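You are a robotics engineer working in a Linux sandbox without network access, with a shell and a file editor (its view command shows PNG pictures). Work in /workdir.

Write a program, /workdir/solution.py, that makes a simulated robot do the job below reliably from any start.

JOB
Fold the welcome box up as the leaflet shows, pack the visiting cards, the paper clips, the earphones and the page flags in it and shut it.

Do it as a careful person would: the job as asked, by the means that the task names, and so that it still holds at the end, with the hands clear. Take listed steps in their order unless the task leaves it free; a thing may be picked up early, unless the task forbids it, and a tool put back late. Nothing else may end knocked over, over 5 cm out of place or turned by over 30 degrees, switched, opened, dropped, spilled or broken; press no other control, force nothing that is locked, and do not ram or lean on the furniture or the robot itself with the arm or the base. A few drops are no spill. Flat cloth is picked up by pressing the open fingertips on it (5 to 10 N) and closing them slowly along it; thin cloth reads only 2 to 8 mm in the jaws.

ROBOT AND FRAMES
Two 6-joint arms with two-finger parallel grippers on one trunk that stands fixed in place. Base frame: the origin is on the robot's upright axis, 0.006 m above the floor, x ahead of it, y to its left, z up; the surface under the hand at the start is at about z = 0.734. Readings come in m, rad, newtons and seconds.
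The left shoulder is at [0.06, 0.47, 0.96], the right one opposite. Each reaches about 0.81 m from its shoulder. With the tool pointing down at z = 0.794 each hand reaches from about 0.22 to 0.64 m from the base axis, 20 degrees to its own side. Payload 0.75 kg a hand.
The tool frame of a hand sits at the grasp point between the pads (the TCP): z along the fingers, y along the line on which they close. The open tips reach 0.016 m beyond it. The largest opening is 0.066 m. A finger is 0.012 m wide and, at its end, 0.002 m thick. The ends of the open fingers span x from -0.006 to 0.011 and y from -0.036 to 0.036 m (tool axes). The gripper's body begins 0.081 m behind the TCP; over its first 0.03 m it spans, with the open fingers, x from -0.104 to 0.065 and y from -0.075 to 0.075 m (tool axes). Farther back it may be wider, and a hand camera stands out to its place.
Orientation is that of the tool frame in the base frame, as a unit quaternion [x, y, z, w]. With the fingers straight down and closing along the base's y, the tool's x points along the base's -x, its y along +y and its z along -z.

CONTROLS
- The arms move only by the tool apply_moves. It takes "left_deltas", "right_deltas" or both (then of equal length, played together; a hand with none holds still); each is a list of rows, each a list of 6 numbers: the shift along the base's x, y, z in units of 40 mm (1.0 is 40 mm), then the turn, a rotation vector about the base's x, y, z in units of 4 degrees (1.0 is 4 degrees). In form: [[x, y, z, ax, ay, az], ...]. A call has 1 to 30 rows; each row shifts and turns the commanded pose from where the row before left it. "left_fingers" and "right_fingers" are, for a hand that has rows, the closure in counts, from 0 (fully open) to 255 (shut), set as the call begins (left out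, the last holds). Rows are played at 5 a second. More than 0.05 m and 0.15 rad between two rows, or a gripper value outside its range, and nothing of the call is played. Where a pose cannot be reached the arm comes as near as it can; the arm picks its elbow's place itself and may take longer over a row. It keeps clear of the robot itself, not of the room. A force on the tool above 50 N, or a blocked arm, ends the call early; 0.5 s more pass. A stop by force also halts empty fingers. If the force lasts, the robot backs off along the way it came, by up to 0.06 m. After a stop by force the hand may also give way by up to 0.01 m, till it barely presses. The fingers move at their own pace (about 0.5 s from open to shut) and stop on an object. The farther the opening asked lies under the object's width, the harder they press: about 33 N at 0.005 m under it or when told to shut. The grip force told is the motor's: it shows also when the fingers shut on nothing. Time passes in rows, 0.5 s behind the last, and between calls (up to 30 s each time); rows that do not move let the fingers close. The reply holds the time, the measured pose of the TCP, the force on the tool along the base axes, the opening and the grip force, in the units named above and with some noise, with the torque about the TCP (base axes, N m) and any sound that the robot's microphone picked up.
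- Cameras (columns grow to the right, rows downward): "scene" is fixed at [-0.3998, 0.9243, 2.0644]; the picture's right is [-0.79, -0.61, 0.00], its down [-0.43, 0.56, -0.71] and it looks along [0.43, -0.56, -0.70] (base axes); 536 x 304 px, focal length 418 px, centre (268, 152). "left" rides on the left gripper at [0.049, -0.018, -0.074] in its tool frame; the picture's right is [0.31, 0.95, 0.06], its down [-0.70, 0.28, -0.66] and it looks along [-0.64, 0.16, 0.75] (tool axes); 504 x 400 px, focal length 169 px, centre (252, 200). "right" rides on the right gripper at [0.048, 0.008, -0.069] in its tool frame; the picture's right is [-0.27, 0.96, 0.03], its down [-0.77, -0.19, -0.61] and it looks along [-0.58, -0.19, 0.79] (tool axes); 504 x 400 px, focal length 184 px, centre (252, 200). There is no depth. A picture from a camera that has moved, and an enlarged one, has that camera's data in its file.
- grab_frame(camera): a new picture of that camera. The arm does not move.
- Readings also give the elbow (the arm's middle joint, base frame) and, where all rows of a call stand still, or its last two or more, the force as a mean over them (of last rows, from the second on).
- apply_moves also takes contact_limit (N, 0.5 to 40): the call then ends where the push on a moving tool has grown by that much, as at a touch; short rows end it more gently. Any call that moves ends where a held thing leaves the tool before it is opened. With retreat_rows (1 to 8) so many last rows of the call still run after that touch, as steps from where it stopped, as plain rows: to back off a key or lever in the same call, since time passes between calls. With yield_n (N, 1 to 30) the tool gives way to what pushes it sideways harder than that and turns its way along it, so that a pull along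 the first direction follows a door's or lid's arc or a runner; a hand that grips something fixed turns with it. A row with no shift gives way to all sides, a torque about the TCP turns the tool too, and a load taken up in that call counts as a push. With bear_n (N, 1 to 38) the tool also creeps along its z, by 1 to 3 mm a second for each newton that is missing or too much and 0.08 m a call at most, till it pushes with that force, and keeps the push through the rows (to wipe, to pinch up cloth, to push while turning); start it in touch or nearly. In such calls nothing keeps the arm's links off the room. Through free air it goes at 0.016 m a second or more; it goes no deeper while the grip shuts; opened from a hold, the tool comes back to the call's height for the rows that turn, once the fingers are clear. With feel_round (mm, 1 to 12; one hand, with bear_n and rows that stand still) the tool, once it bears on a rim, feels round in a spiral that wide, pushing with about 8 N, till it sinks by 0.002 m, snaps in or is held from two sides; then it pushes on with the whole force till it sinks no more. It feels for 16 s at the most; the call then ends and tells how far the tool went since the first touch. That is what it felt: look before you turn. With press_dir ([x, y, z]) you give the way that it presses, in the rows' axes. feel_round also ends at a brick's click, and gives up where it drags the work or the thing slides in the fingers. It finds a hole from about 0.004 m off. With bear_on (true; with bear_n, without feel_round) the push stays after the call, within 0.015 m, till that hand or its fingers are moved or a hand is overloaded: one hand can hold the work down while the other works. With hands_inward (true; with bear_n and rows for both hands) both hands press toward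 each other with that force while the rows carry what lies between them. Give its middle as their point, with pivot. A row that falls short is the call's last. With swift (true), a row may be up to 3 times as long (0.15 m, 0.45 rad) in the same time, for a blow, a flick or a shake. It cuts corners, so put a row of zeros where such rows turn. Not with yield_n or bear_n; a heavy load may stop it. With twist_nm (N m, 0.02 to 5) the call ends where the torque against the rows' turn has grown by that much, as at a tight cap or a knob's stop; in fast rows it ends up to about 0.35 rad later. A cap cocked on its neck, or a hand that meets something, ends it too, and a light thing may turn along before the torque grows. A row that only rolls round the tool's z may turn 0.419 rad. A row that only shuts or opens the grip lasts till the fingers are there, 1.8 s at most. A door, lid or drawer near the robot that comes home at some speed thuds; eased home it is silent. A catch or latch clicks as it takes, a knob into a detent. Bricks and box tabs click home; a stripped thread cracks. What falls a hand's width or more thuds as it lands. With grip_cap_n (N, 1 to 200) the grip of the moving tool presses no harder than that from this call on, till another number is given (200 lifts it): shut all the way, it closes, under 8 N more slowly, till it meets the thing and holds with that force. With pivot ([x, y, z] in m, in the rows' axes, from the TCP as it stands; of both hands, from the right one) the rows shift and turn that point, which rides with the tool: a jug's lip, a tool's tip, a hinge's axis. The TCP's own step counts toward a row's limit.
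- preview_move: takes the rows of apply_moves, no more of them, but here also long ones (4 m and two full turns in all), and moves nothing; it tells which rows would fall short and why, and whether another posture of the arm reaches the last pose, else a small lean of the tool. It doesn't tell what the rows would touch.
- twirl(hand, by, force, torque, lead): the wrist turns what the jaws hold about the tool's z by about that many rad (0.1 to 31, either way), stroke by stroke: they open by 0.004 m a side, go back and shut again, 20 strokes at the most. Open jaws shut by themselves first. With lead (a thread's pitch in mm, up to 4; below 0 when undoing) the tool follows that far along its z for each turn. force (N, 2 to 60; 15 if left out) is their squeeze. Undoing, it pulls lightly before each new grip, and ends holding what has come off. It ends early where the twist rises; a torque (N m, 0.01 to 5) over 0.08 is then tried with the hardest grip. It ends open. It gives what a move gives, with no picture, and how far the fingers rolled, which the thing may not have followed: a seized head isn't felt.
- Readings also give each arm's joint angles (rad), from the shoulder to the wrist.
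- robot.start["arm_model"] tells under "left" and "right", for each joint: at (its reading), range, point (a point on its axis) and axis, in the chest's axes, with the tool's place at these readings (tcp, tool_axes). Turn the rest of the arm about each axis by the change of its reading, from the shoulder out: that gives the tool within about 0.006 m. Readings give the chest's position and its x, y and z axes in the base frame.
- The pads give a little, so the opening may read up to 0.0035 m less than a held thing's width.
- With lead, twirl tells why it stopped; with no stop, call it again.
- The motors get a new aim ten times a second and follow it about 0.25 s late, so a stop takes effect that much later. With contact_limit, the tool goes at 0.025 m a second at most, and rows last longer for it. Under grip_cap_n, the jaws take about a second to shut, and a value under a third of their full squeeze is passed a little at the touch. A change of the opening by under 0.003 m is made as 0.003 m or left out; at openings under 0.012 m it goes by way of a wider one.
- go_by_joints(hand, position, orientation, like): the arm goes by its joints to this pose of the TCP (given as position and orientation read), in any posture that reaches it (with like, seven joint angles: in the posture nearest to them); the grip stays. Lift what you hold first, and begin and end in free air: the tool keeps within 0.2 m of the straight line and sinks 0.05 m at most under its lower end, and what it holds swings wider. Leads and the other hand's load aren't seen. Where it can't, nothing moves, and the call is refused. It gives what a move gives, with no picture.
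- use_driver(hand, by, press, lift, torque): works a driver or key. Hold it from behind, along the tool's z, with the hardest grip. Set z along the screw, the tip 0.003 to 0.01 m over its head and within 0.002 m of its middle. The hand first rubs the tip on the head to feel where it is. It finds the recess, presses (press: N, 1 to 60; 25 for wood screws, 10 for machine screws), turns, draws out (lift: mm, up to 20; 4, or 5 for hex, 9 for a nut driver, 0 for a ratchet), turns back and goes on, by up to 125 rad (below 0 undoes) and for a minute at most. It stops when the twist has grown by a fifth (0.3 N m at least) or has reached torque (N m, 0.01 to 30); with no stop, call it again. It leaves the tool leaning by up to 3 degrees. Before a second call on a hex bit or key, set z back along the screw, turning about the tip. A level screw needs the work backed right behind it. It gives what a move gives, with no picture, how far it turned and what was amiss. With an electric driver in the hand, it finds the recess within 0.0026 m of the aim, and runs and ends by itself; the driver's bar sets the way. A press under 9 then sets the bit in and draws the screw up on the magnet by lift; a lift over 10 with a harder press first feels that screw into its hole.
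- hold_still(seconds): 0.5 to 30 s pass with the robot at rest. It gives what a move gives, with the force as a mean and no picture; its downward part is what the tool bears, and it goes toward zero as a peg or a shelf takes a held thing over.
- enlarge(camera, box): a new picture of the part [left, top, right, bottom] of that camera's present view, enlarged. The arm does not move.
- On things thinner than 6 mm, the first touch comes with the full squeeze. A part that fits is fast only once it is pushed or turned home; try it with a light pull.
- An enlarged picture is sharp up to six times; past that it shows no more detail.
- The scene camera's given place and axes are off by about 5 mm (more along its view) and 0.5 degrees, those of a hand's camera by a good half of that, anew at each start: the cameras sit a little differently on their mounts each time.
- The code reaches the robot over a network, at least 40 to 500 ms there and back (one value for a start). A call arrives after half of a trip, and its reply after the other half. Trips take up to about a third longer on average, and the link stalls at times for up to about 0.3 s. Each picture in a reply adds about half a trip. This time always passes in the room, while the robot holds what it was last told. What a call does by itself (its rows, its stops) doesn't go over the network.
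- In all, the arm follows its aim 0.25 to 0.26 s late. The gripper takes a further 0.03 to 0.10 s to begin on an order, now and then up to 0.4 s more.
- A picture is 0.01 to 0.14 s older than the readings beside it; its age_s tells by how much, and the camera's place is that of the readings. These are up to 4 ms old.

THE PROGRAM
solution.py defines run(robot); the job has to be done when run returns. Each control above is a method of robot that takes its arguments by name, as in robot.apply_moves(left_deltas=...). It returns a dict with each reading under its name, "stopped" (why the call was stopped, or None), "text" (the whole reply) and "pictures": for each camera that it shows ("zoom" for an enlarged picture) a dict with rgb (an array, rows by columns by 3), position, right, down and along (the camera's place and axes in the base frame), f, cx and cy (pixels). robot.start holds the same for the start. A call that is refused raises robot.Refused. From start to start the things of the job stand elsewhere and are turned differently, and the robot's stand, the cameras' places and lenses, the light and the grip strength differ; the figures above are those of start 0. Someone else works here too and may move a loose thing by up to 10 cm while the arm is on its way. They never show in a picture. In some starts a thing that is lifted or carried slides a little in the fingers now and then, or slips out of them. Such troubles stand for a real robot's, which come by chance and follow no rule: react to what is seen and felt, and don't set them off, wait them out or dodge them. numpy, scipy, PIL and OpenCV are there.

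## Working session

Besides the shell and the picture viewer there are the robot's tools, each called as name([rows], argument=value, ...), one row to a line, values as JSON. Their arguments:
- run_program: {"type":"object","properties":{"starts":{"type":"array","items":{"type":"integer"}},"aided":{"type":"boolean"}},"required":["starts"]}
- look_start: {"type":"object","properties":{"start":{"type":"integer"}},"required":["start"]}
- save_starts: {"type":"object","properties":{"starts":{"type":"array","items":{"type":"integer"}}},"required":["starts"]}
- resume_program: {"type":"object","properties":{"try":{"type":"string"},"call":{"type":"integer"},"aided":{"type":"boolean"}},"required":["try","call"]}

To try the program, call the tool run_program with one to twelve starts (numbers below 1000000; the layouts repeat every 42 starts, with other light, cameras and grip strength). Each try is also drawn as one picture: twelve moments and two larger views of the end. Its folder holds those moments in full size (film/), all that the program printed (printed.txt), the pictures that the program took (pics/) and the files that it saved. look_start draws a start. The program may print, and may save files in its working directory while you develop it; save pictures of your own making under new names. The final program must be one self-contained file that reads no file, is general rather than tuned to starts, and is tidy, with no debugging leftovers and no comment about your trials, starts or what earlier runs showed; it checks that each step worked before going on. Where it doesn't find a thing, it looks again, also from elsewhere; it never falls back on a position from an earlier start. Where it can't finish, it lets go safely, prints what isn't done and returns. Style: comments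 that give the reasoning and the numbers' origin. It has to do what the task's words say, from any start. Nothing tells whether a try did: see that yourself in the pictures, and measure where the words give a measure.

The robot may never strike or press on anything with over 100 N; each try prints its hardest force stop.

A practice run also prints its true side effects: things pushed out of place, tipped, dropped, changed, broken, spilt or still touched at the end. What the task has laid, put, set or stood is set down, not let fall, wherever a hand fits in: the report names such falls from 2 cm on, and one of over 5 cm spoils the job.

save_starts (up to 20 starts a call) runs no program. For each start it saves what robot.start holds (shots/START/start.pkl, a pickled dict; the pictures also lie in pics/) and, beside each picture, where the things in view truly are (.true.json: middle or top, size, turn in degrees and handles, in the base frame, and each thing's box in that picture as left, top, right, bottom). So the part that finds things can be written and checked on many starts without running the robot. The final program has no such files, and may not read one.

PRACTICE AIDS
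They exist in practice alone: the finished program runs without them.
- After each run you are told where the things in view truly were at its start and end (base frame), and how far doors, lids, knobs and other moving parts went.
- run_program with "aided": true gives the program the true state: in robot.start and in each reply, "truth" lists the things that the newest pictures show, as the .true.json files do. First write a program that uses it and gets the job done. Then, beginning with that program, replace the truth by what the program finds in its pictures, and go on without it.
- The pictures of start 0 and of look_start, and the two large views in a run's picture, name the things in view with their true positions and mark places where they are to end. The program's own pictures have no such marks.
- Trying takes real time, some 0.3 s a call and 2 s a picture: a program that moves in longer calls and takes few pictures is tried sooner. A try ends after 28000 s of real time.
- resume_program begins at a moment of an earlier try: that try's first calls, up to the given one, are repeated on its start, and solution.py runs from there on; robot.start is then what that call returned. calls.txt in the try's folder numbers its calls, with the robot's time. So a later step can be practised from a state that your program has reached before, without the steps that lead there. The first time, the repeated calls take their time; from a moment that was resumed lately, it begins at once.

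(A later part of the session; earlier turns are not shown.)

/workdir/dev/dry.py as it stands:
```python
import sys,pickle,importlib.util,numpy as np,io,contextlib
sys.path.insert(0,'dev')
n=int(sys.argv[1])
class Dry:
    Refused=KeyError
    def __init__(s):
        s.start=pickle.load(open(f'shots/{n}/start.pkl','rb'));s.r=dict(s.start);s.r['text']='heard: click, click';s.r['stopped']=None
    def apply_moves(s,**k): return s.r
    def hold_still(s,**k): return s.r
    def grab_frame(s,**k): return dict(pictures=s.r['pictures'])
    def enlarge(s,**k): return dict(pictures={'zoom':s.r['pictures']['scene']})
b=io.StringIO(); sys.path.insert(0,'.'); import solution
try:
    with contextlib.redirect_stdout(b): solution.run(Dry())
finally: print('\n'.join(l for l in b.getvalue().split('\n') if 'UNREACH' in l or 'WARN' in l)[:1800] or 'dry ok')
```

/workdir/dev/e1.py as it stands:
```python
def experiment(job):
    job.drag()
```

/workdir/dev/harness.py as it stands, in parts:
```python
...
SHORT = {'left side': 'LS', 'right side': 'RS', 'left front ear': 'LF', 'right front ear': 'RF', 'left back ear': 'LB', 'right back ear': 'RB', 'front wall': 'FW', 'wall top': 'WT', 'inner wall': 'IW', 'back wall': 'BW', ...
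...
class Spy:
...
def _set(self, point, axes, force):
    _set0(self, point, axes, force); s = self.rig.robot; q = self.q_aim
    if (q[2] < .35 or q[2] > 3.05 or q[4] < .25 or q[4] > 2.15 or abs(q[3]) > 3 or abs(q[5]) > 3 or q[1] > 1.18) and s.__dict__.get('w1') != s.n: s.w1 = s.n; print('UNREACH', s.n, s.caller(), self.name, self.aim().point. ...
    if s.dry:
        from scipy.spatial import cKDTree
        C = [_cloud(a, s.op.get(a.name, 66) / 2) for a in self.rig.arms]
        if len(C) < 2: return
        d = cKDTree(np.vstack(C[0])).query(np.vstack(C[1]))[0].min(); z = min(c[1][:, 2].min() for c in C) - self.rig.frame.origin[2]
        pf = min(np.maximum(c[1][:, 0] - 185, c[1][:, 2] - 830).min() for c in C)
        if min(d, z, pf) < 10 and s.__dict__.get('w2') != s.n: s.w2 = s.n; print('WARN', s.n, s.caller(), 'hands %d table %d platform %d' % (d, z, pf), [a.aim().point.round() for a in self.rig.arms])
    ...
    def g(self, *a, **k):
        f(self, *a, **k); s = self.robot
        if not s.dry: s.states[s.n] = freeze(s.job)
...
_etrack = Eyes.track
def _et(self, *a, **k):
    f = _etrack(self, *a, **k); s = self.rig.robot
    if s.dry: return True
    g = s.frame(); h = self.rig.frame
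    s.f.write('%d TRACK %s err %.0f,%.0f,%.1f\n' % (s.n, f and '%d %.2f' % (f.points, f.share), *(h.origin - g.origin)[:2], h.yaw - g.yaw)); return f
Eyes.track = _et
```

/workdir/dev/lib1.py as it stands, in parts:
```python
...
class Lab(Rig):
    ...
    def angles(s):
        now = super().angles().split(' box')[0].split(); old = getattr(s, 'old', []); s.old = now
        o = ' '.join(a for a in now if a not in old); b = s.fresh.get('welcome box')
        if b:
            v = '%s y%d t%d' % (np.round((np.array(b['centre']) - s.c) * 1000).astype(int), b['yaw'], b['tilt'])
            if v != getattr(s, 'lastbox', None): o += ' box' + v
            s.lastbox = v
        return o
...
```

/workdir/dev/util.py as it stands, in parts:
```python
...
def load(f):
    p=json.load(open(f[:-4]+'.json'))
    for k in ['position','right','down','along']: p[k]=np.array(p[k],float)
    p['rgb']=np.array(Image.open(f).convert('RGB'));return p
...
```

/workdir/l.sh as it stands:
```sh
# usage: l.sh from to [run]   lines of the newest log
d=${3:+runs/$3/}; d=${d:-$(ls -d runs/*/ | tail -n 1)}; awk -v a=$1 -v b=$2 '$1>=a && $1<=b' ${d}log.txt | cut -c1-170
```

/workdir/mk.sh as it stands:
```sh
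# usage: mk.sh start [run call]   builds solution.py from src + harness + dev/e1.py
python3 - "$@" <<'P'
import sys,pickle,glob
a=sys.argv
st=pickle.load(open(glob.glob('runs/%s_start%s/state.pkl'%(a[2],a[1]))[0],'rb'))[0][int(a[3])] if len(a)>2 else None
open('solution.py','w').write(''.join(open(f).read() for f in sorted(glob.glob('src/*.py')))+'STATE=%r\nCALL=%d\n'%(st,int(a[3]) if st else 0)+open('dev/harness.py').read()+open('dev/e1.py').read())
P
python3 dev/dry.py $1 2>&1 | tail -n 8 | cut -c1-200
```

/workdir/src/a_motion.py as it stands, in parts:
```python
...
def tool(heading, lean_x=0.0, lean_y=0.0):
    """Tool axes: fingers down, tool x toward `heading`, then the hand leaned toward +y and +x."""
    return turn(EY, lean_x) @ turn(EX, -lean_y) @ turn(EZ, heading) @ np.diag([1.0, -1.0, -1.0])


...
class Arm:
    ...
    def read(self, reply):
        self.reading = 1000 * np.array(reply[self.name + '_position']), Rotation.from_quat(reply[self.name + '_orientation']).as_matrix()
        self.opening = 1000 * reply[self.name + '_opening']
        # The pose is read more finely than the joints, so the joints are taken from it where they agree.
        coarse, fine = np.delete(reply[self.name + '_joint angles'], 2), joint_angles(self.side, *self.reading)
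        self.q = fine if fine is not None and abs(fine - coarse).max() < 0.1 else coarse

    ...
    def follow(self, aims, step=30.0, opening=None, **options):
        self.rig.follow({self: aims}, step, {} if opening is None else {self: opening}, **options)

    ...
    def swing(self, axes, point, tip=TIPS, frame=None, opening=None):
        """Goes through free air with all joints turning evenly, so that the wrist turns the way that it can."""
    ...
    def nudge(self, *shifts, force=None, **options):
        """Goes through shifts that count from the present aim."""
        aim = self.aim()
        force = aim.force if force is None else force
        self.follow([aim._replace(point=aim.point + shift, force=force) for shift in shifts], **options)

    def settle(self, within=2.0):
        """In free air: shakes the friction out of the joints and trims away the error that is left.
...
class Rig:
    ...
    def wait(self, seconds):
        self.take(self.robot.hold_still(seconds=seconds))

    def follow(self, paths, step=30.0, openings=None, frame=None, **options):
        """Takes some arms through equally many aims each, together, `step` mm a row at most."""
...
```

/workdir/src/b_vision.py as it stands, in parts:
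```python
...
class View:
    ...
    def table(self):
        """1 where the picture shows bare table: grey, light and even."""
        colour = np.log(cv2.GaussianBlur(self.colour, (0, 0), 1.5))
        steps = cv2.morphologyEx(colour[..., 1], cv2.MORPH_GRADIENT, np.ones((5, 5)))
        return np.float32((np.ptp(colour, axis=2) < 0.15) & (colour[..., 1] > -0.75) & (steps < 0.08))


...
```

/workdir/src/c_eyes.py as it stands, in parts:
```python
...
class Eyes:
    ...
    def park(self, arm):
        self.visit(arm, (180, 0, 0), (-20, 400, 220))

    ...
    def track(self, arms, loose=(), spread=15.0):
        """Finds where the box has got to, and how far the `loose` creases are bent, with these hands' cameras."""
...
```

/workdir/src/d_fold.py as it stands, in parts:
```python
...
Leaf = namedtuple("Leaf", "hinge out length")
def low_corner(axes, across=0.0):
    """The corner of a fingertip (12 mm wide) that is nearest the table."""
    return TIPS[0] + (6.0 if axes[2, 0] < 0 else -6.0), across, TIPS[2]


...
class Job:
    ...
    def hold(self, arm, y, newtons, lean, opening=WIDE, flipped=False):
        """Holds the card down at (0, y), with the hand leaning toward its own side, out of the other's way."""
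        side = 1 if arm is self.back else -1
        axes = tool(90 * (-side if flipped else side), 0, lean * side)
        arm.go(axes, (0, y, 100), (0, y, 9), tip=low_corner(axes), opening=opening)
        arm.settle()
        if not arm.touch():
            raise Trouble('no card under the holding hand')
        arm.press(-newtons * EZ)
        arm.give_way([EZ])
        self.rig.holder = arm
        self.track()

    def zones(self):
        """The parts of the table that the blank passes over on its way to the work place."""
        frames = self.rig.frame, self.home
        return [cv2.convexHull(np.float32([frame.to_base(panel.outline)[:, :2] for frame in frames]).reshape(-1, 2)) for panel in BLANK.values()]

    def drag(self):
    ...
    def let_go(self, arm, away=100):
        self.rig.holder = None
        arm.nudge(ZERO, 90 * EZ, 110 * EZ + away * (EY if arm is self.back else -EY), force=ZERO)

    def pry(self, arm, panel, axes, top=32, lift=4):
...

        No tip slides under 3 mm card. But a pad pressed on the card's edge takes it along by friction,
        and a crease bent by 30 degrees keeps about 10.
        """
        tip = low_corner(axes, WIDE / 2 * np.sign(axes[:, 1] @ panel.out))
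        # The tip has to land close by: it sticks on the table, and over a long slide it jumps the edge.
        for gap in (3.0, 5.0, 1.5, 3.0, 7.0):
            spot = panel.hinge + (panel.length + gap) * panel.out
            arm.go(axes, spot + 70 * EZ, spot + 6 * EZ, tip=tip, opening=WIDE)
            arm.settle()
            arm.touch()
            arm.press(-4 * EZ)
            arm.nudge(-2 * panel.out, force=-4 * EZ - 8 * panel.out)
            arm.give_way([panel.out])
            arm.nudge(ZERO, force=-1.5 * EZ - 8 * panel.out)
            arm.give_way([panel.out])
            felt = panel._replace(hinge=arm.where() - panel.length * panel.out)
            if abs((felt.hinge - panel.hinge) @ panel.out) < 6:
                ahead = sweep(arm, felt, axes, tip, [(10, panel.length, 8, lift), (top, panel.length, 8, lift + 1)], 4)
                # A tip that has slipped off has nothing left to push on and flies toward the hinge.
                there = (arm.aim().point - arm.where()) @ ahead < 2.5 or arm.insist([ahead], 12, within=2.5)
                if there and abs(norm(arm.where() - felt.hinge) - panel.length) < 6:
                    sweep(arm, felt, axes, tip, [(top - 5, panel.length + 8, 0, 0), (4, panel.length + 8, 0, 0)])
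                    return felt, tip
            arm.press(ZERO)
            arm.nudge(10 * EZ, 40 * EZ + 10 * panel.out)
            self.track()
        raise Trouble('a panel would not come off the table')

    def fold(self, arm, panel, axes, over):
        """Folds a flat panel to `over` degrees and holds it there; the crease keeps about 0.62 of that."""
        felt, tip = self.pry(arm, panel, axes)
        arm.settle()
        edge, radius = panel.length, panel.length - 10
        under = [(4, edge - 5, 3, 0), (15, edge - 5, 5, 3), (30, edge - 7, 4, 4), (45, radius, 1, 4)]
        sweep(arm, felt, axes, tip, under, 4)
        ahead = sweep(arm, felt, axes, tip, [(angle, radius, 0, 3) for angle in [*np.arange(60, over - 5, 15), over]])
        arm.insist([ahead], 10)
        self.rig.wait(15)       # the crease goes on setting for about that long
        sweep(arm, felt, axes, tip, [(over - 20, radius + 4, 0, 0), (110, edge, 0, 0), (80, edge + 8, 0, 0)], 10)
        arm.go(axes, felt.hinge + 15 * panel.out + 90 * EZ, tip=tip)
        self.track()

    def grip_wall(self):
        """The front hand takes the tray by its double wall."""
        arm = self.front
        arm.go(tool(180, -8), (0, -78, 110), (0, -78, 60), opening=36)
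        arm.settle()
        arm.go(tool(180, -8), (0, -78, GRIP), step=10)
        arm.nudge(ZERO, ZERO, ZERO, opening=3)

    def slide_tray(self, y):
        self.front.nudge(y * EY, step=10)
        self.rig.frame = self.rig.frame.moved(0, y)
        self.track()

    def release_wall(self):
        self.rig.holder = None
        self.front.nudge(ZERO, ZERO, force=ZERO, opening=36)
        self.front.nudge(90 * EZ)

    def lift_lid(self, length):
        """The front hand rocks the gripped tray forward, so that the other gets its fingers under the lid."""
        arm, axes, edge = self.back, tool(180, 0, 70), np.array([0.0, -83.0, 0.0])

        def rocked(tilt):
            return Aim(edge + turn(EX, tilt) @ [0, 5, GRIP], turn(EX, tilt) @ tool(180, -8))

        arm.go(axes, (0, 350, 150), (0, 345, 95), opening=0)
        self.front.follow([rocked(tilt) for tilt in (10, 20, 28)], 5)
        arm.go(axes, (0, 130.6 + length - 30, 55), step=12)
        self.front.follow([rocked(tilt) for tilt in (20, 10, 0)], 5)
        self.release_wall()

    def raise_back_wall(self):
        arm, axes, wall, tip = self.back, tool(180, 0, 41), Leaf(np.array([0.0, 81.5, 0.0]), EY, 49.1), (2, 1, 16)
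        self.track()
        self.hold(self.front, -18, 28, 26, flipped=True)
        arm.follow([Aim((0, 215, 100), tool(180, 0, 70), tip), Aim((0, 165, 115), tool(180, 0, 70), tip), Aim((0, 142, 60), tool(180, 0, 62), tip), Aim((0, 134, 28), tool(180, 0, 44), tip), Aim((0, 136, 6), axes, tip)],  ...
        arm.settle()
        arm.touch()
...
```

```bash
cd /workdir && for r in 021 024 025 026 027; do echo "== $r"; cut -c1-150 runs/${r}_start16/printed.txt | tail -n 28; done
```

```text
== 021
57 ear [ -78.2 -118.4   14.2] [-4 -4  2] LS67 RS75 LF2 RF-1 LB76 RB78 box[0 0 1] y2 t0
58 ear [-50.3 -48.   21.8] [-4 -6  2] LS68 RS75 LF133 RF-1 LB76 RB78
 wait 4 LS68 RS75 LF134 RF-1 LB76 RB78
60 ear [-47.2 -94.7  88.9] [ 1 -2 -4] LS67 RS75 LF77 RF-1 LB76 RB78
62 ear [  77.  -119.9   16.2] [ 9  4 -4] LS67 RS75 LF77 RF1 LB76 RB78
63 ear [ 52.7 -48.1  21.4] [-7 -6  1] LS67 RS72 LF77 RF135 LB76 RB78 box[1 0 1] y2 t0
 wait 4 LS67 RS72 LF77 RF135 LB76 RB78
65 ear [ 47.3 -93.4  89. ] [ 1  0 -3] LS67 RS72 LF77 RF78 LB76 RB78
71  a-1 r107 [  -2.8 -189.6   -2.8] [-1 -2 10] LS67 RS72 LF77 RF78 LB76 RB78 box[0 0 1] y2 t0
72  a0 r106 [  -2.3 -189.5   -2.6] [-11 -18  14] LS67 RS72 LF77 RF78 LB76 RB78 box[ 0 -1  1] y2 t0
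75  a28 r102 [  -1.  -166.7   46.6] [-2 -8 -1] LS67 RS72 LF77 RF78 LB76 RB78 FW10 WT26 IW14
81  a3 r110 [  -2.9 -192.7    1. ] [0 1 2] LS67 RS72 LF77 RF78 LB76 RB78 WT9 IW-1
87  a45 r90 [  -0.4 -148.5   62.8] [ 0 -4 -4] LS67 RS72 LF77 RF78 LB76 RB78 FW21 WT37 IW13
88  a60 r90 [   0.2 -129.2   77.6] [-1 -3 -4] LS67 RS72 LF77 RF78 LB76 RB78 FW38 WT36 IW11
89  a75 r90 [   1.2 -107.5   86.5] [-6 -7  2] LS67 RS72 LF77 RF78 LB76 RB78 FW55 WT34 IW9
90  a89 r90 [  0.7 -84.6  88.9] [-5 -7  2] LS67 RS72 LF81 RF83 LB76 RB78 FW72 WT31 IW8
91 roll20 15/15.2 [  1.7 -73.1  88.6] [-5 -6  3] LS67 RS72 LF86 RF86 LB76 RB78 FW81 WT30 IW7
92 roll40 28/28.0 [  1.9 -60.1  86.2] [-6 -4  4] LS67 RS72 LF94 RF91 LB76 RB78 FW85 WT34 IW10
93 roll60 37/37.6 [  2.  -48.7  79.5] [-4 -5  5] LS67 RS73 LF104 RF101 LB76 RB78 FW90 WT39 IW12
94 roll80 42/42.0 [  2.  -40.8  71.1] [-3 -3  7] LS70 RS75 LF114 RF108 LB76 RB78 FW92 WT48 IW13
95 roll100 42/42.0 [  2.  -36.1  65.5] [-4 -2 13] LS73 RS78 LF121 RF113 LB76 RB78 FW94 WT53 IW13
96 roll120 38/38.8 [  2.1 -35.6  60.1] [-7 -6 18] LS76 RS77 LF127 RF134 LB76 RB78 FW97 WT57 IW12
97 roll135 33/34.4 [  2.2 -37.1  58.1] [-9 -8 21] LS77 RS76 LF129 RF132 LB76 RB78 FW97 WT57 IW15
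98 roll150 27/28.0 [  2.3 -38.5  57.4] [-7 -5 23] LS77 RS77 LF130 RF131 LB76 RB78 FW97 WT58 IW15
99 roll165 19/22.0 [  2.1 -41.4  56. ] [ 0  5 25] LS78 RS78 LF131 RF131 LB76 RB78 FW96 WT62 IW13
100 roll180 11/12.0 [  2.4 -48.4  54.8] [ 4 10 19] LS79 RS79 LF132 RF132 LB76 RB78 FW96 WT64 IW11
101 shut 0.0 [  2.4 -49.3  54.6] [ 1  6 17] LS79 RS80 LF130 RF130 LB76 RB78 FW95 WT67 IW10
102 open [  3.2 -81.9  98.4] [ 0  0 -3] LS70 RS79 LF77 RF80 LB76 RB78 FW54 WT44 IW3
== 024
112 roll45 -59,84 32/32 -1,-59,84.9 F-1,-1,4 LF90 LB103 RB101 FW89 WT30 IW7 box[0 0 1] y2 t0
117 roll70 -47,71 45/46 -1,-50,69.8 F-2,-1,3 RS92 LB102 RB100 FW83 WT58 IW11 box[1 0 1] y2 t0
118 roll90 -43,57 49/49 -1,-42,55.8 F-4,-5,5 LB103 FW86 WT76 IW10
119 roll110 -43,43 47/49 -1,-42,42.0 F-4,-4,4 WT90 IW15
123 roll130 -48,31 40/41 -1,-46,30.2 F-3,-0,4 FW87 WT91 IW34 box[1 1 1] y2 t0
125 roll145 -54,24 34/34 -0,-52,23.6 F-4,-3,4 FW88 WT96 IW42 box[1 0 1] y2 t0
   !! ['stopped in row 2 (right hand): the held thing left the tool; the commanded pose is now the measured one']
Traceback (most recent call last):
  File "solution.py", line 329, in run
    roll(g, 86); g.park('right'); g.shot(.25)
    ~~~~^^^^^^^
  File "solution.py", line 319, in roll
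    g.go(h, R(l), (0, y, z), off=o, f=int(255 * (1 - w / 66)), step=.004, F=t * f0 * [1, t[1] > 0, 1]); g.servo(h, o, [EX, EY, EZ], tol=2.5, Fmax=10)
    ~~~~^^^^^^^^^^^^^^^^^^^^^^^^^^^^^^^^^^^^^^^^^^^^^^^^^^^^^^^^^^^^^^^^^^^^^^^^^^^^^^^^^^^^^^^^^^^^^^
  File "solution.py", line 243, in go
    return s.move(**{h: [s.W(p, R, off, F) for p in pts]}, fingers=None if f is None else {h: f}, **k)
           ~~~~~~^^^^^^^^^^^^^^^^^^^^^^^^^^^^^^^^^^^^^^^^^^^^^^^^^^^^^^^^^^^^^^^^^^^^^^^^^^^^^^^^^^^^^
  File "solution.py", line 165, in move
    return s.play(rows, fingers, opts)
           ~~~~~~^^^^^^^^^^^^^^^^^^^^^
  File "solution.py", line 183, in play
    if s.r['stopped']: raise Exception(s.r['stopped'])
                       ^^^^^^^^^^^^^^^^^^^^^^^^^^^^^^^
Exception: stopped in row 2 (right hand): the held thing left the tool; the commanded pose is now the measured one
== 025
101 pin 59 3,80,45.9 F-6,7,16 LS79 RS74 LB78 RB76 IW2
102 pin 52 2,78,44.4 F-7,7,13 LS80 RS78 LB82 RB79 IW1
103 pin 47 2,75,42.8 F-5,6,14 LS82 RS81 LF72 LB86 RB82 IW2 box[ 1 -2  1] y2 t0
104 pin 41 1,72,41.0 F-5,6,13 LS84 RS84 LF76 LB89 RB86 FW30 WT19
105 pin 36 2,68,39.2 F-4,4,12 LS86 RS86 LF79 LB94 RB92
106 pin 29 1,64,36.9 F-4,4,11 LS88 RS88 LF82 LB97 RB94
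107 pin 23 1,62,34.0 F-3,3,12 LS91 RS90 LF86 LB99 RB96
108  a45 r90 -1,-144,63.2 F0,-1,-4 LF88 LB100 RB98 FW42 box[0 0 1] y2 t0
109  a60 r90 -1,-125,77.1 F-0,-0,-4 LB101 FW52 WT21 BW0 box[1 0 2] y2 t1
110  a75 r90 -0,-106,84.3 F-6,-6,-0 LF89 FW63 WT23 IW3 BW1
111  a85 r90 -0,-90,87.0 F-6,-7,1 FW73 WT24 IW4 box[1 1 2] y2 t1
115 roll45 -59,84 32/32 -1,-58,84.4 F-2,-2,2 LS92 RS91 LF90 LB102 FW90 WT30 IW7 box[1 1 1] y2 t0
119 roll70 -47,71 45/46 -1,-46,71.7 F1,3,5 RS92 RB99 FW88 WT50 IW11
122 roll90 -43,57 49/49 -1,-42,55.4 F2,1,2 RB98 FW86 WT76
123 roll110 -43,43 47/49 -1,-44,41.6 F-4,-5,5 LB103 RB99 FW84 WT91 IW17
127 roll130 -48,31 40/41 -0,-46,31.6 F-2,-2,6 LB102 RB98 FW85 WT86 IW38
   !! ['stopped in row 2 (right hand): the held thing left the tool; the commanded pose is now the measured one']
F [0.3, -0.8, 2.3] [array([ 0.5, -2.6,  3.7]), array([-2.9, -1.1, -2.7])]
F [-1.1, 0.8, 5.2] [array([ 0.1, -1.6,  3.6]), array([-2.7, -0.5, -0.5])]
132 roll145 -54,24 34/34 1,-51,28.3 F-4,-2,5 LB101 RB97 FW86 WT85 IW48 box[2 0 1] y2 t0
   !! ['stopped in row 2 (right hand): the held thing left the tool; the commanded pose is now the measured one']
F [1.5, -0.4, 0.8] [array([ 0.1, -1.4,  3.7]), array([-1.7, -1. , -0.3])]
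F [-0.7, 0.1, 4.0] [array([ 0.2, -1.4,  3.8]), array([-1. , -1. ,  1.4])]
137 roll158 -60,19 27/26 2,-57,25.7 F1,1,6 FW88 WT92 IW52 box[3 1 1] y3 t0
142 roll170 -67,15 18/18 4,-63,24.1 F-3,-4,6 LB102 RB98 FW89 WT97 IW62 box[3 2 1] y3 t0
147 roll180 -73,14 11/16 3,-69,23.8 F3,4,0 LB100 RB96 WT92 IW69 box[3 0 1] y3 t0
148 shut 16.0 3,-70,25.8 F4,4,-3 WT90 IW71 BW1 box[3 0 2] y3 t1
149 open 5,-74,111.5 F0,1,-4 LF88 LB99 RB95 FW51 WT56 IW40 box[3 0 1] y3 t0
== 026
143 down 23.2 2 -2,-73,19.2 F-4,-5,5 LS92 RS92 LF90 LB102 RB98 FW89 WT97 IW60 box[0 0 1] y3 t0
144 down 23.6 2 -3,-73,14.1 F3,4,8 IW62
145 down 23.6 2 -4,-72,10.3 F2,4,9 
146 shut 19.6 27 -3,-72,11.5 F3,7,-5 WT88 IW76 BW1 box[1 0 2] y3 t1
 wait 3 RB99 WT84 IW82 box[1 1 3] y3 t1
147 shut 19.6 27 -3,-72,11.5 F3,7,-5 
148 tilt 12.8 33 -2,-75,11.6 F4,5,-4 WT71 IW102 box[2 1 2] y3 t1
149 tilt 13.6 33 -2,-76,10.6 F8,10,-6 LB101 RB97 FW90 WT62 IW113 box[2 0 1] y3 t0
150 tilt 17.2 33 -2,-75,11.7 F8,11,-6 WT49 IW119 box[1 0 1] y3 t0
== 027
146 ready 24.0 4 -4,-71,13.4 F-9,-10,0 LS92 RS92 LB102 RB98 FW89 WT97 IW62 BW1 box[1 0 3] y3 t1
147 shut 16.4 23 -2,-74,15.2 F2,4,-1 LB103 RB100 WT78 IW91 BW2 box[1 1 4] y3 t2
148 tilt 8.8 21 -1,-76,11.4 F7,10,-7 FW90 WT68 IW112 box[2 2 1] y4 t0
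 wait 2  box[2 2 1] y3 t0
149  8.8 21 -1,-76,11.4 F7,10,-7 
150 back 8.4 19 -2,-76,14.9 F-8,-8,1 LB104 WT71 IW109 BW1 box[2 2 3] y3 t1
151 open 23.6 1 -0,-72,18.4 F-2,-1,0 LB103 RB99 FW88 WT69 IW89 box[2 2 1] y3 t0
152 open 39.6 0 1,-71,18.3 F-0,0,0 FW86 WT67 IW80 box[2 2 1] y4 t0
```

```bash
cd /workdir && python3 - <<'P'
s=open('src/d_fold.py').read()
s=s.replace('''        self.rig.holder = arm
        self.track()
''','''        self.rig.holder = arm

    def inspect(self, arm, *loose, y=120):
        """Looks down on the box with the free hand: it creeps under every push, and its creases spring back."""
        side = 1 if arm is self.back else -1
        arm.swing(tool(180, 0, 14 * side), (-15, y * side, 170), opening=WIDE)
        self.eyes.track([arm], loose)
''')
s=s.replace('''        arm.go(axes, (0, y, 100), (0, y, 9), tip=low_corner(axes), opening=opening)
''','''        arm.swing(axes, (0, y, 100), low_corner(axes), opening=opening)
        arm.nudge(-91 * EZ)
''')
s=s.replace('''            arm.go(axes, spot + 70 * EZ, spot + 6 * EZ, tip=tip, opening=WIDE)
''','''            arm.swing(axes, spot + 80 * EZ, tip, opening=WIDE)
            arm.nudge(-74 * EZ)
''')
s=s.replace('''            arm.nudge(10 * EZ, 40 * EZ + 10 * panel.out)
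            self.track()
''','''            arm.nudge(10 * EZ, 80 * EZ + 10 * panel.out)
            self.inspect(arm, y=max(120, abs(panel.hinge[1]) + 40))
''')
s=s.replace('''        arm.go(axes, felt.hinge + 15 * panel.out + 90 * EZ, tip=tip)
        self.track()
''','''        arm.go(axes, felt.hinge + 15 * panel.out + 90 * EZ, tip=tip)

    def fold_sides(self):
        self.hold(self.front, -50, 28, 40)
        self.inspect(self.back)
        for side in (1, -1):
            self.fold(self.back, Leaf(np.array([86.5 * side, 55, 0]), side * EX, 49.3), tool(90, 10 * side, 23 + 13 * side), 134)
            self.eyes.angles['side', side] = 82
            self.inspect(self.back, ('side', side))

    def fold_ear(self, arm, side, over):
        """Turns an ear in round its upright crease.

        Pushed at its top, the ear would lean the side wall in and jam on the table. So the flat inner face of
        one finger starts it low down, and the hand then turns so that the finger's edge takes it on.
        """
        end = 1 if arm is self.back else -1

        def axes(angle):
            return tool(end * (90 + side * np.clip(15 + angle / 2, 0, 45)), 10 * side * np.clip(1.5 - angle / 90, 0, 1),
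                        end * (28 if side > 0 else 8 + angle / 10))

        def station(angle, radius, height, across=15):
            return Aim((side * (90 - radius * sin(angle)), end * (78 + radius * cos(angle)), height), axes(angle), (3, across * side * end, 16))

        tip = 3, WIDE / 2 * side * end, 16
        arm.swing(axes(-30), (126 * side, 122 * end, 90), tip, opening=WIDE)
        arm.go(axes(-30), (124 * side, 122 * end, 35), (116 * side, 122 * end, 14), tip=tip)
        arm.settle()
        arm.follow([station(-5, 44, 13, WIDE / 2)], 8)
        arm.follow([station(angle, 44 + angle / 22, 13 + angle / 12) for angle in [*range(20, over, 14), over]], 8, opening=30)
        self.rig.wait(12)
        arm.follow([station(over - 30, 48, 28), station(75, 46, 35), station(70, 44, 90)], 15)

    def fold_ears(self):
        for side in (-1, 1):
            self.fold_ear(self.back, side, 132)
            self.eyes.angles['back ear', side] = 87
            self.inspect(self.back)
        self.eyes.park(self.back)
        self.let_go(self.front)
        self.hold(self.back, 30, 22, 38, opening=0)
        self.inspect(self.front)
        for side in (-1, 1):
            self.fold_ear(self.front, side, 122)
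            self.eyes.angles['front ear', side] = 80
            self.inspect(self.front)
''')
open('src/d_fold.py','w').write(s)
h=open('dev/harness.py').read()
h=h.replace('''*(h.origin - g.origin)[:2], h.yaw - g.yaw)); return f''','''*(h.origin - g.origin)[:2], h.yaw - g.yaw, ' '.join('%s=%.0f' % (short(n, h.hand), self.angles[n]) for n in (a[1] if len(a) > 1 else ())))); return f
def short(n, hand):
    if isinstance(n, str): return SHORT.get(n, 'FL')
    return SHORT[('right ' if n[1] * hand > 0 else 'left ') + n[0].replace('wing', 'lid wing')]''').replace("err %.0f,%.0f,%.1f\\n'","err %.0f,%.0f,%.1f %s\\n'")
open('dev/harness.py','w').write(h)
open('dev/e1.py','w').write('''def experiment(job):
    job.fold_sides(); job.fold_ears()
''')
P
sh l.sh 125 141; sh mk.sh 14 055 140
```

```text
127 experiment.drag R 1,-76,58.8 e1,-1,-2 F6,2,-3 w66.0  box1,1,0 
128 experiment.drag R -1,-76,6.3 e-1,0,-2 F7,4,-3  
129 drag.settle R 1,-76,6.0 e1,0,-2 F6,1,-4  
130 drag.settle R 0,-75,5.9 e0,0,-2 F4,2,-1  
131 drag.settle R 0,-75,7.4 e0,0,-1 F4,1,-3  
132 drag.touch R -1,-75,0.1 e-1,0,1 F7,3,-4  
133 drag.touch R 0,-75,0.1 e0,1,3 F7,3,-6  
134 drag.press R 0,-75,-0.2 e0,-1,-0 f0,0,-6 F-6,-2,0  
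135 experiment.drag R -1,-75,-0.4 e-1,-1,-1 f0,0,-6 F-4,-1,0 w57.3  box-1,1,0 
136 experiment.drag R -69,27,5.1 e-1,-1,1 F-6,-4,6 LB1 RB1 BW1 box-61,102,-6 tilt2 
137 experiment.drag R -1,-76,2.4 e0,0,2 F2,2,-3  box-1,1,1 tilt1 
138 experiment.drag R -2,-75,60.9 e-1,1,0 F-5,-3,5 w66.0  box-1,1,1 
139 drag.visit R -1,1,140.5 e-1,1,1 F3,4,-1 w66.0  
140 track.view grab_frame right
140 TRACK 176 0.89 err -2,-1,-0.3
    felt, tip = self.pry(arm, panel, axes)
                ~~~~~~~~^^^^^^^^^^^^^^^^^^
  File "/workdir/solution.py", line 846, in pry
    arm.swing(axes, spot + 80 * EZ, tip, opening=WIDE)
    ~~~~~~~~~^^^^^^^^^^^^^^^^^^^^^^^^^^^^^^^^^^^^^^^^^
  File "/workdir/solution.py", line 239, in swing
    raise Trouble('the %s arm cannot reach that far' % self.name)
solution.Trouble: the left arm cannot reach that far
```

```bash
cd /workdir && python3 - <<'P'
h=open('dev/harness.py').read()
h=h.replace('''    f = _etrack(self, *a, **k); s = self.rig.robot
    if s.dry: return True
''','''    s = self.rig.robot
    if s.dry: return True
    f = _etrack(self, *a, **k)
''')
open('dev/harness.py','w').write(h)
P
sh mk.sh 14 055 140
```

```text
WARN 166 fold.pry hands 72 table 23 platform 8 [array([-139.,   55.,   -0.]), array([  0., -50.,   3.])]
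WARN 167 pry.press hands 72 table 23 platform 8 [array([-139.,   55.,   -0.]), array([  0., -50.,   3.])]
WARN 168 fold.pry hands 72 table 23 platform 8 [array([-138.,   55.,   -0.]), array([  0., -50.,   3.])]
WARN 169 fold.pry hands 71 table 23 platform 9 [array([-137.,   55.,   -0.]), array([  0., -50.,   3.])]
WARN 171 fold.pry hands 83 table 23 platform 8 [array([-141.,   55.,   17.]), array([  0., -50.,   3.])]
WARN 173 fold_sides.fold hands 75 table 23 platform 6 [array([-141.,   55.,    4.]), array([  0., -50.,   3.])]
WARN 174 fold_sides.fold hands 8 table 23 platform 82 [array([-64.,  55.,  31.]), array([  0., -50.,   3.])]
WARN 176 fold_sides.fold hands 9 table 23 platform 81 [array([-65.,  55.,  34.]), array([  0., -50.,   3.])]
```

resume_program(try="055_start14", call=140, aided=true)

```text
start 14: the program crashed; ended at 473 s after 110 calls; force stops 0; side effects: welcome is still touched; picture: runs/056_start14/film.png
truly, at the start (base frame, m): welcome box middle [0.467, -0.094, 0.733], turned 6.0 degrees; visiting cards middle [0.56, 0.254, 0.741], turned 11.0 degrees; welcome box inside top [0.467, -0.092, 0.735], turned 6.0 degrees; paper clips middle [0.581, -0.438, 0.742], turned 133.0 degrees; earphones middle [0.361, 0.302, 0.744], turned -68.0 degrees; page flags middle [0.589, -0.322, 0.74], turned 60.0 degrees; welcome box left lid wing middle [0.343, 0.104, 0.733], turned to 0.0 degrees (shut 90.0, open 0.0); welcome box lid middle [0.444, 0.112, 0.733], turned to 0.0 degrees (shut 90.0, open 0.0); welcome box left back ear middle [0.345, -0.001, 0.733], turned to 0.0 degrees (shut 90.0, open 0.0); welcome box lid flap middle [0.433, 0.208, 0.733], turned to 0.0 degrees (shut 90.0, open 0.0); welcome box back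 wall middle [0.455, 0.011, 0.733], turned to -0.0 degrees (shut 90.0, open 0.0); welcome box left front ear middle [0.368, -0.213, 0.733], turned to -0.0 degrees (shut 90.0, open 0.0); welcome box inner wall middle [0.485, -0.255, 0.733], turned to 0.0 degrees (shut 90.0, open 0.0); welcome box wall top middle [0.481, -0.227, 0.733], turned to -0.0 degrees (shut 90.0, open 0.0); welcome box front wall middle [0.478, -0.2, 0.733], turned to -0.0 degrees (shut 90.0, open 0.0); welcome box right lid wing middle [0.544, 0.126, 0.733], turned to 0.0 degrees (shut 90.0, open 0.0)
truly, at the end (base frame, m): welcome box middle [0.385, 0.007, 0.733], turned 8.0 degrees; visiting cards middle [0.541, 0.373, 0.741], turned 90.0 degrees; welcome box inside top [0.384, 0.008, 0.735], turned 8.0 degrees; earphones middle [0.398, 0.411, 0.744], turned 1.0 degrees; page flags middle [0.589, -0.322, 0.74], turned 60.0 degrees; welcome box front wall middle [0.399, -0.098, 0.733], turned to 0.1 degrees (shut 90.0, open 0.0); welcome box wall top middle [0.403, -0.126, 0.733], turned to -0.0 degrees (shut 90.0, open 0.0); welcome box inner wall middle [0.407, -0.153, 0.733], turned to -0.0 degrees (shut 90.0, open 0.0); welcome box right front ear middle [0.49, -0.087, 0.757], turned to -0.0 degrees (shut 90.0, open 0.0); welcome box right side middle [0.475, 0.019, 0.757], turned to 78.8 degrees (shut 90.0, open 0.0); welcome box left front ear middle [0.29, -0.115, 0.733], turned to 0.0 degrees (shut 90.0, open 0.0); welcome box left side middle [0.275, -0.009, 0.733], turned to 0.0 degrees (shut 90.0, open 0.0); welcome box back wall middle [0.37, 0.112, 0.733], turned to 0.0 degrees (shut 90.0, open 0.0); welcome box right back ear middle [0.46, 0.124, 0.757], turned to 0.1 degrees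 (shut 90.0, open 0.0); welcome box left back ear middle [0.26, 0.096, 0.734], turned to 0.8 degrees (shut 90.0, open 0.0); welcome box lid middle [0.356, 0.212, 0.733], turned to -0.0 degrees (shut 90.0, open 0.0)
truly, parts that move: welcome box left lid wing turns from 90 (shut) to 0 (open) degrees: 0 at the start, 0 to 0 on the way, 0 at the end; welcome box lid turns from 90 (shut) to 0 (open) degrees: 0 at the start, 0 to 0 on the way, -0 at the end; welcome box left back ear turns from 90 (shut) to 0 (open) degrees: 0 at the start, 0 to 0.9 on the way, 0.8 at the end; welcome box lid flap turns from 90 (shut) to 0 (open) degrees: 0 at the start, 0 to 0 on the way, 0 at the end; welcome box back wall turns from 90 (shut) to 0 (open) degrees: -0 at the start, -0 to 0.7 on the way, 0 at the end; welcome box left front ear turns from 90 (shut) to 0 (open) degrees: -0 at the start, -0 to -0 on the way, 0 at the end; welcome box inner wall turns from 90 (shut) to 0 (open) degrees: 0 at the start, 0 to 0 on the way, -0 at the end; welcome box wall top turns from 90 (shut) to 0 (open) degrees: -0 at the start, -0 to -0 on the way, -0 at the end
Traceback (most recent call last):
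  File "solution.py", line 1266, in run
    try: experiment(job)
         ~~~~~~~~~~^^^^^
  File "solution.py", line 1282, in experiment
    job.fold_sides(); job.fold_ears()
    ~~~~~~~~~~~~~~^^
  File "solution.py", line 885, in fold_sides
    self.fold(self.back, Leaf(np.array([86.5 * side, 55, 0]), side * EX, 49.3), tool(90, 10 * side, 23 + 13 * side), 134)
    ~~~~~~~~~^^^^^^^^^^^^^^^^^^^^^^^^^^^^^^^^^^^^^^^^^^^^^^^^^^^^^^^^^^^^^^^^^^^^^^^^^^^^^^^^^^^^^^^^^^^^^^^^^^^^^^^^^^^^
  File "solution.py", line 870, in fold
    felt, tip = self.pry(arm, panel, axes)
                ~~~~~~~~^^^^^^^^^^^^^^^^^^
  File "solution.py", line 866, in pry
    raise Trouble('a panel would not come off the table')
<run_path>.Trouble: a panel would not come off the table
```

```bash
cd /workdir; sh l.sh 141 215
```

```text
141 fold_sides.hold R -4,-45,102.9 e-4,5,3 F-5,-5,2 w66.0 LB1 RB1 box2,1,0 
142 fold_sides.hold R -1,-49,100.6 e-1,1,1 F-6,-6,3 w66.0  
143 fold_sides.hold R -3,-51,9.3 e-3,-1,0 F5,3,-4  
144 hold.settle R -1,-50,9.4 e-1,0,0 F3,3,-2  
145 hold.touch R 0,-49,3.7 e0,1,4 F7,6,-9  
146 hold.press R 1,-50,3.3 e0,0,-0 f0,0,-28 F-1,0,-18  
147 fold_sides.inspect L -18,117,169.6 e-3,-3,-0 F5,-6,0 w66.0  
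148 track.view grab_frame left
148 TRACK 226 0.93 err -1,-1,-0.2 
149 fold.pry L 138,56,78.8 e-1,1,-1 F9,-5,-1 w66.0  box1,1,0 
150 fold.pry L 139,56,5.7 e0,1,-0 F6,-4,-3  
151 pry.settle L 139,55,4.8 e0,0,-1 F8,-5,-3  
152 pry.touch L 140,55,0.5 e1,0,4 F10,-6,-5  
153 pry.press L 140,56,2.2 e1,1,2 f0,0,-4 F-3,3,2  
154 fold.pry L 134,58,0.5 e-4,3,-0 f-8,0,-4 F-21,6,3  box0,1,0 
155 pry.give_way L 132,61,0.5 e-1,5,-0 f-8,0,-4 F-21,6,2  box-1,2,1 
156 pry.give_way L 132,61,0.5 e0,6,0 f-8,0,-4 F-20,5,2  
157 fold.pry L 132,61,0.5 e0,6,-0 f-8,0,-2 F-13,0,3  
158 fold.pry L 82,40,16.6 e-43,-21,-10 f-9,0,0 F-6,6,5 RS2 box-4,4,4 
159 pry.press L 79,40,15.0 e-2,0,-2 F-8,5,4  
160 fold.pry L 90,41,95.7 e-2,0,-1 F0,-1,3  
161 pry.inspect L -17,119,168.4 e-2,-1,-2 F-6,5,1 w66.0  
162 track.view grab_frame left
162 TRACK 213 0.94 err -1,-0,0.2 
163 fold.pry L 141,55,79.0 e0,0,-1 F9,-4,-2 w66.0  box1,0,0 
164 fold.pry L 142,56,5.6 e1,1,-0 F8,-5,-4  
165 pry.settle L 142,54,6.0 e1,-1,-0 F4,-2,-3  
166 pry.touch L 142,54,0.5 e1,-1,4 F6,-3,-6  
167 pry.press L 140,55,0.6 e-1,1,0 f0,0,-4 F0,-1,1  
168 fold.pry L 134,56,0.4 e-6,3,-0 f-8,0,-4 F-19,6,3  box0,0,0 
169 pry.give_way L 132,60,0.4 e-2,6,-0 f-8,0,-4 F-20,6,3  box-1,1,1 
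170 pry.give_way L 131,60,0.6 e-1,7,0 f-8,0,-4 F-19,7,2  box-1,1,2 
171 fold.pry L 131,61,0.6 e-1,7,0 f-8,0,-2 F-17,3,4  
172 pry.give_way L 131,61,0.6 e0,7,0 f-8,0,-2 F-18,2,4  
173 fold.pry L 118,67,27.3 e-5,6,1 f-9,0,0 F-12,1,2 RS36 box-4,4,3 
174 fold.pry L 138,61,4.9 e-1,0,0 F7,-6,-4 RS14 
175 fold.settle L 138,61,4.6 e-1,0,-0 F5,-3,-3  
176 fold_sides.fold L 106,59,30.6 e-4,-2,2 f-4,0,2 F-12,7,5 RS56 box-4,4,4 
177 fold_sides.fold L 53,60,31.8 e-2,0,3 f-2,0,-2 F-9,6,1 RS131 
178 fold_sides.fold RS133 box-5,4,4 
179 fold_sides.fold L 91,62,57.2 e-1,1,0 F7,-5,-1 RS79 
180 fold_sides.fold L 95,61,90.3 e-2,1,-0 F0,1,4  
181 fold_sides.inspect L -17,120,169.3 e-2,0,-1 F-6,6,1 w66.0  
182 track.view grab_frame left
182 TRACK 210 0.95 err -0,-0,-0.1 RS=80
183 fold.pry L -140,56,79.5 e-1,1,-1 F0,1,-3 w66.0  box0,0,0 
184 fold.pry L -141,56,18.2 e-2,1,12 F0,0,-2  
185 pry.settle L -141,58,16.0 e-2,3,10 F0,-2,-2  box1,0,0 
186 pry.settle L -139,53,8.9 e0,-2,3 F0,2,-3  
187 pry.settle L -139,56,7.6 e0,1,2 F-1,-2,-2  
188 pry.touch L -139,54,5.5 e0,-1,9 F0,1,-2  
189 pry.press L -139,57,10.5 e0,2,5 f0,0,-4 F0,2,4  
190 fold.pry L -115,65,10.4 e23,10,5 f8,0,-4 F1,-3,1  box0,0,0 
191 fold.pry L -114,63,11.6 e24,9,6 f8,0,-2 F1,-4,1  
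192 pry.press L -113,65,19.5 e1,2,8 F-2,6,4  
193 fold.pry L -124,65,98.7 e0,2,7 F0,1,4  
194 pry.inspect L -15,120,178.9 e0,0,9 F-3,4,3 w66.0  
195 track.view grab_frame left
195 TRACK 223 0.94 err -0,-1,-0.1 
196 fold.pry L -140,53,90.7 e1,-2,11 F1,-1,-2 w66.0  box1,1,0 
197 fold.pry L -141,57,20.8 e0,2,15 F-2,0,-3  
198 pry.settle L -141,57,19.6 e0,2,14 F-1,1,-2  
199 pry.settle L -139,53,12.8 e2,-2,7 F-1,0,-2  
200 pry.settle L -139,51,11.7 e2,-4,6 F-1,2,-2  
201 pry.settle L -138,52,10.9 e3,-3,5 F0,0,-2  
202 pry.touch L -138,53,10.3 e3,-2,13 F-2,2,-2  
203 pry.press L -136,57,15.7 e2,5,5 f0,0,-4 F0,0,5  
204 fold.pry L -112,63,17.5 e24,10,7 f8,0,-4 F2,-5,-1  
205 fold.pry L -110,60,19.9 e26,8,10 f8,0,-2 F1,-5,-1  
206 pry.press L -107,60,30.9 e3,0,11 F0,2,3  
207 fold.pry L -117,60,110.3 e3,0,10 F0,-1,4  
208 pry.inspect L -12,122,180.2 e3,2,10 F-4,7,1 w66.0  
209 track.view grab_frame left
209 TRACK 224 0.95 err -0,-1,-0.1 
210 fold.pry L -135,52,92.2 e3,-3,12 F1,-1,-2 w66.0  
211 fold.pry L -135,57,17.3 e2,2,11 F0,1,-3  
212 pry.settle L -135,57,15.9 e2,2,10 F0,-1,-3  
213 pry.settle L -136,54,7.7 e1,-1,2 F-1,1,-3  
214 pry.settle L -137,55,7.3 e1,0,1 F-1,1,-3  
215 pry.touch L -137,56,5.3 e0,1,8 F-1,0,-1  
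```

```bash
cd /workdir && sed -n '183,187p' runs/056_start14/calls.txt | cut -c1-300; python3 - <<'P'
import pickle
r=pickle.load(open('shots/14/start.pkl','rb'));print(r['text'][:1500]); print(r.keys())
P
```

```text
183 356.5 s apply_moves
184 357.8 s apply_moves
185 359.3 s apply_moves
186 360.7 s apply_moves
187 362.2 s apply_moves
clock: 0.0
left_position: [0.3345, 0.1137, 0.9921]
left_orientation: [0.002, 1.0, 0.009, -0.007]
left_wrist_force: [0.5, 0.5, -0.7]
left_torque: [-0.04, -0.04, -0.01]
left_opening: 0.066
left_finger_force: 0.1
left_joint angles: [0.915, 0.339, 0.0, 1.335, 0.0, 1.491, 0.909]
left_elbow: [0.155, 0.346, 1.2229]
right_position: [0.3763, -0.2749, 1.0321]
right_orientation: [-0.001, 1.0, -0.006, -0.01]
right_wrist_force: [-0.3, -0.1, -0.3]
right_torque: [0.02, -0.02, 0.02]
right_opening: 0.066
right_finger_force: 0.0
right_joint angles: [0.553, 0.059, 0.0, 1.592, 0.0, 1.515, 0.55]
right_elbow: [0.1262, -0.429, 1.2561]
chest position: [-0.0001, -0.0, 0.96]
chest axes: [[1.0, 0.0, 0.0], [0.0, 1.0, 0.0], [0.0, 0.0, 1.0]]
dict_keys(['stopped', 'text', 'clock', 'left_position', 'left_orientation', 'left_wrist_force', 'left_torque', 'left_opening', 'left_finger_force', 'left_joint angles', 'left_elbow', 'right_position', 'right_orientation', 'right_wrist_force', 'right_torque', 'right_opening', 'right_finger_force', 'right_joint angles', 'right_elbow', 'chest position', 'chest axes', 'pictures', 'arm_model'])
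```

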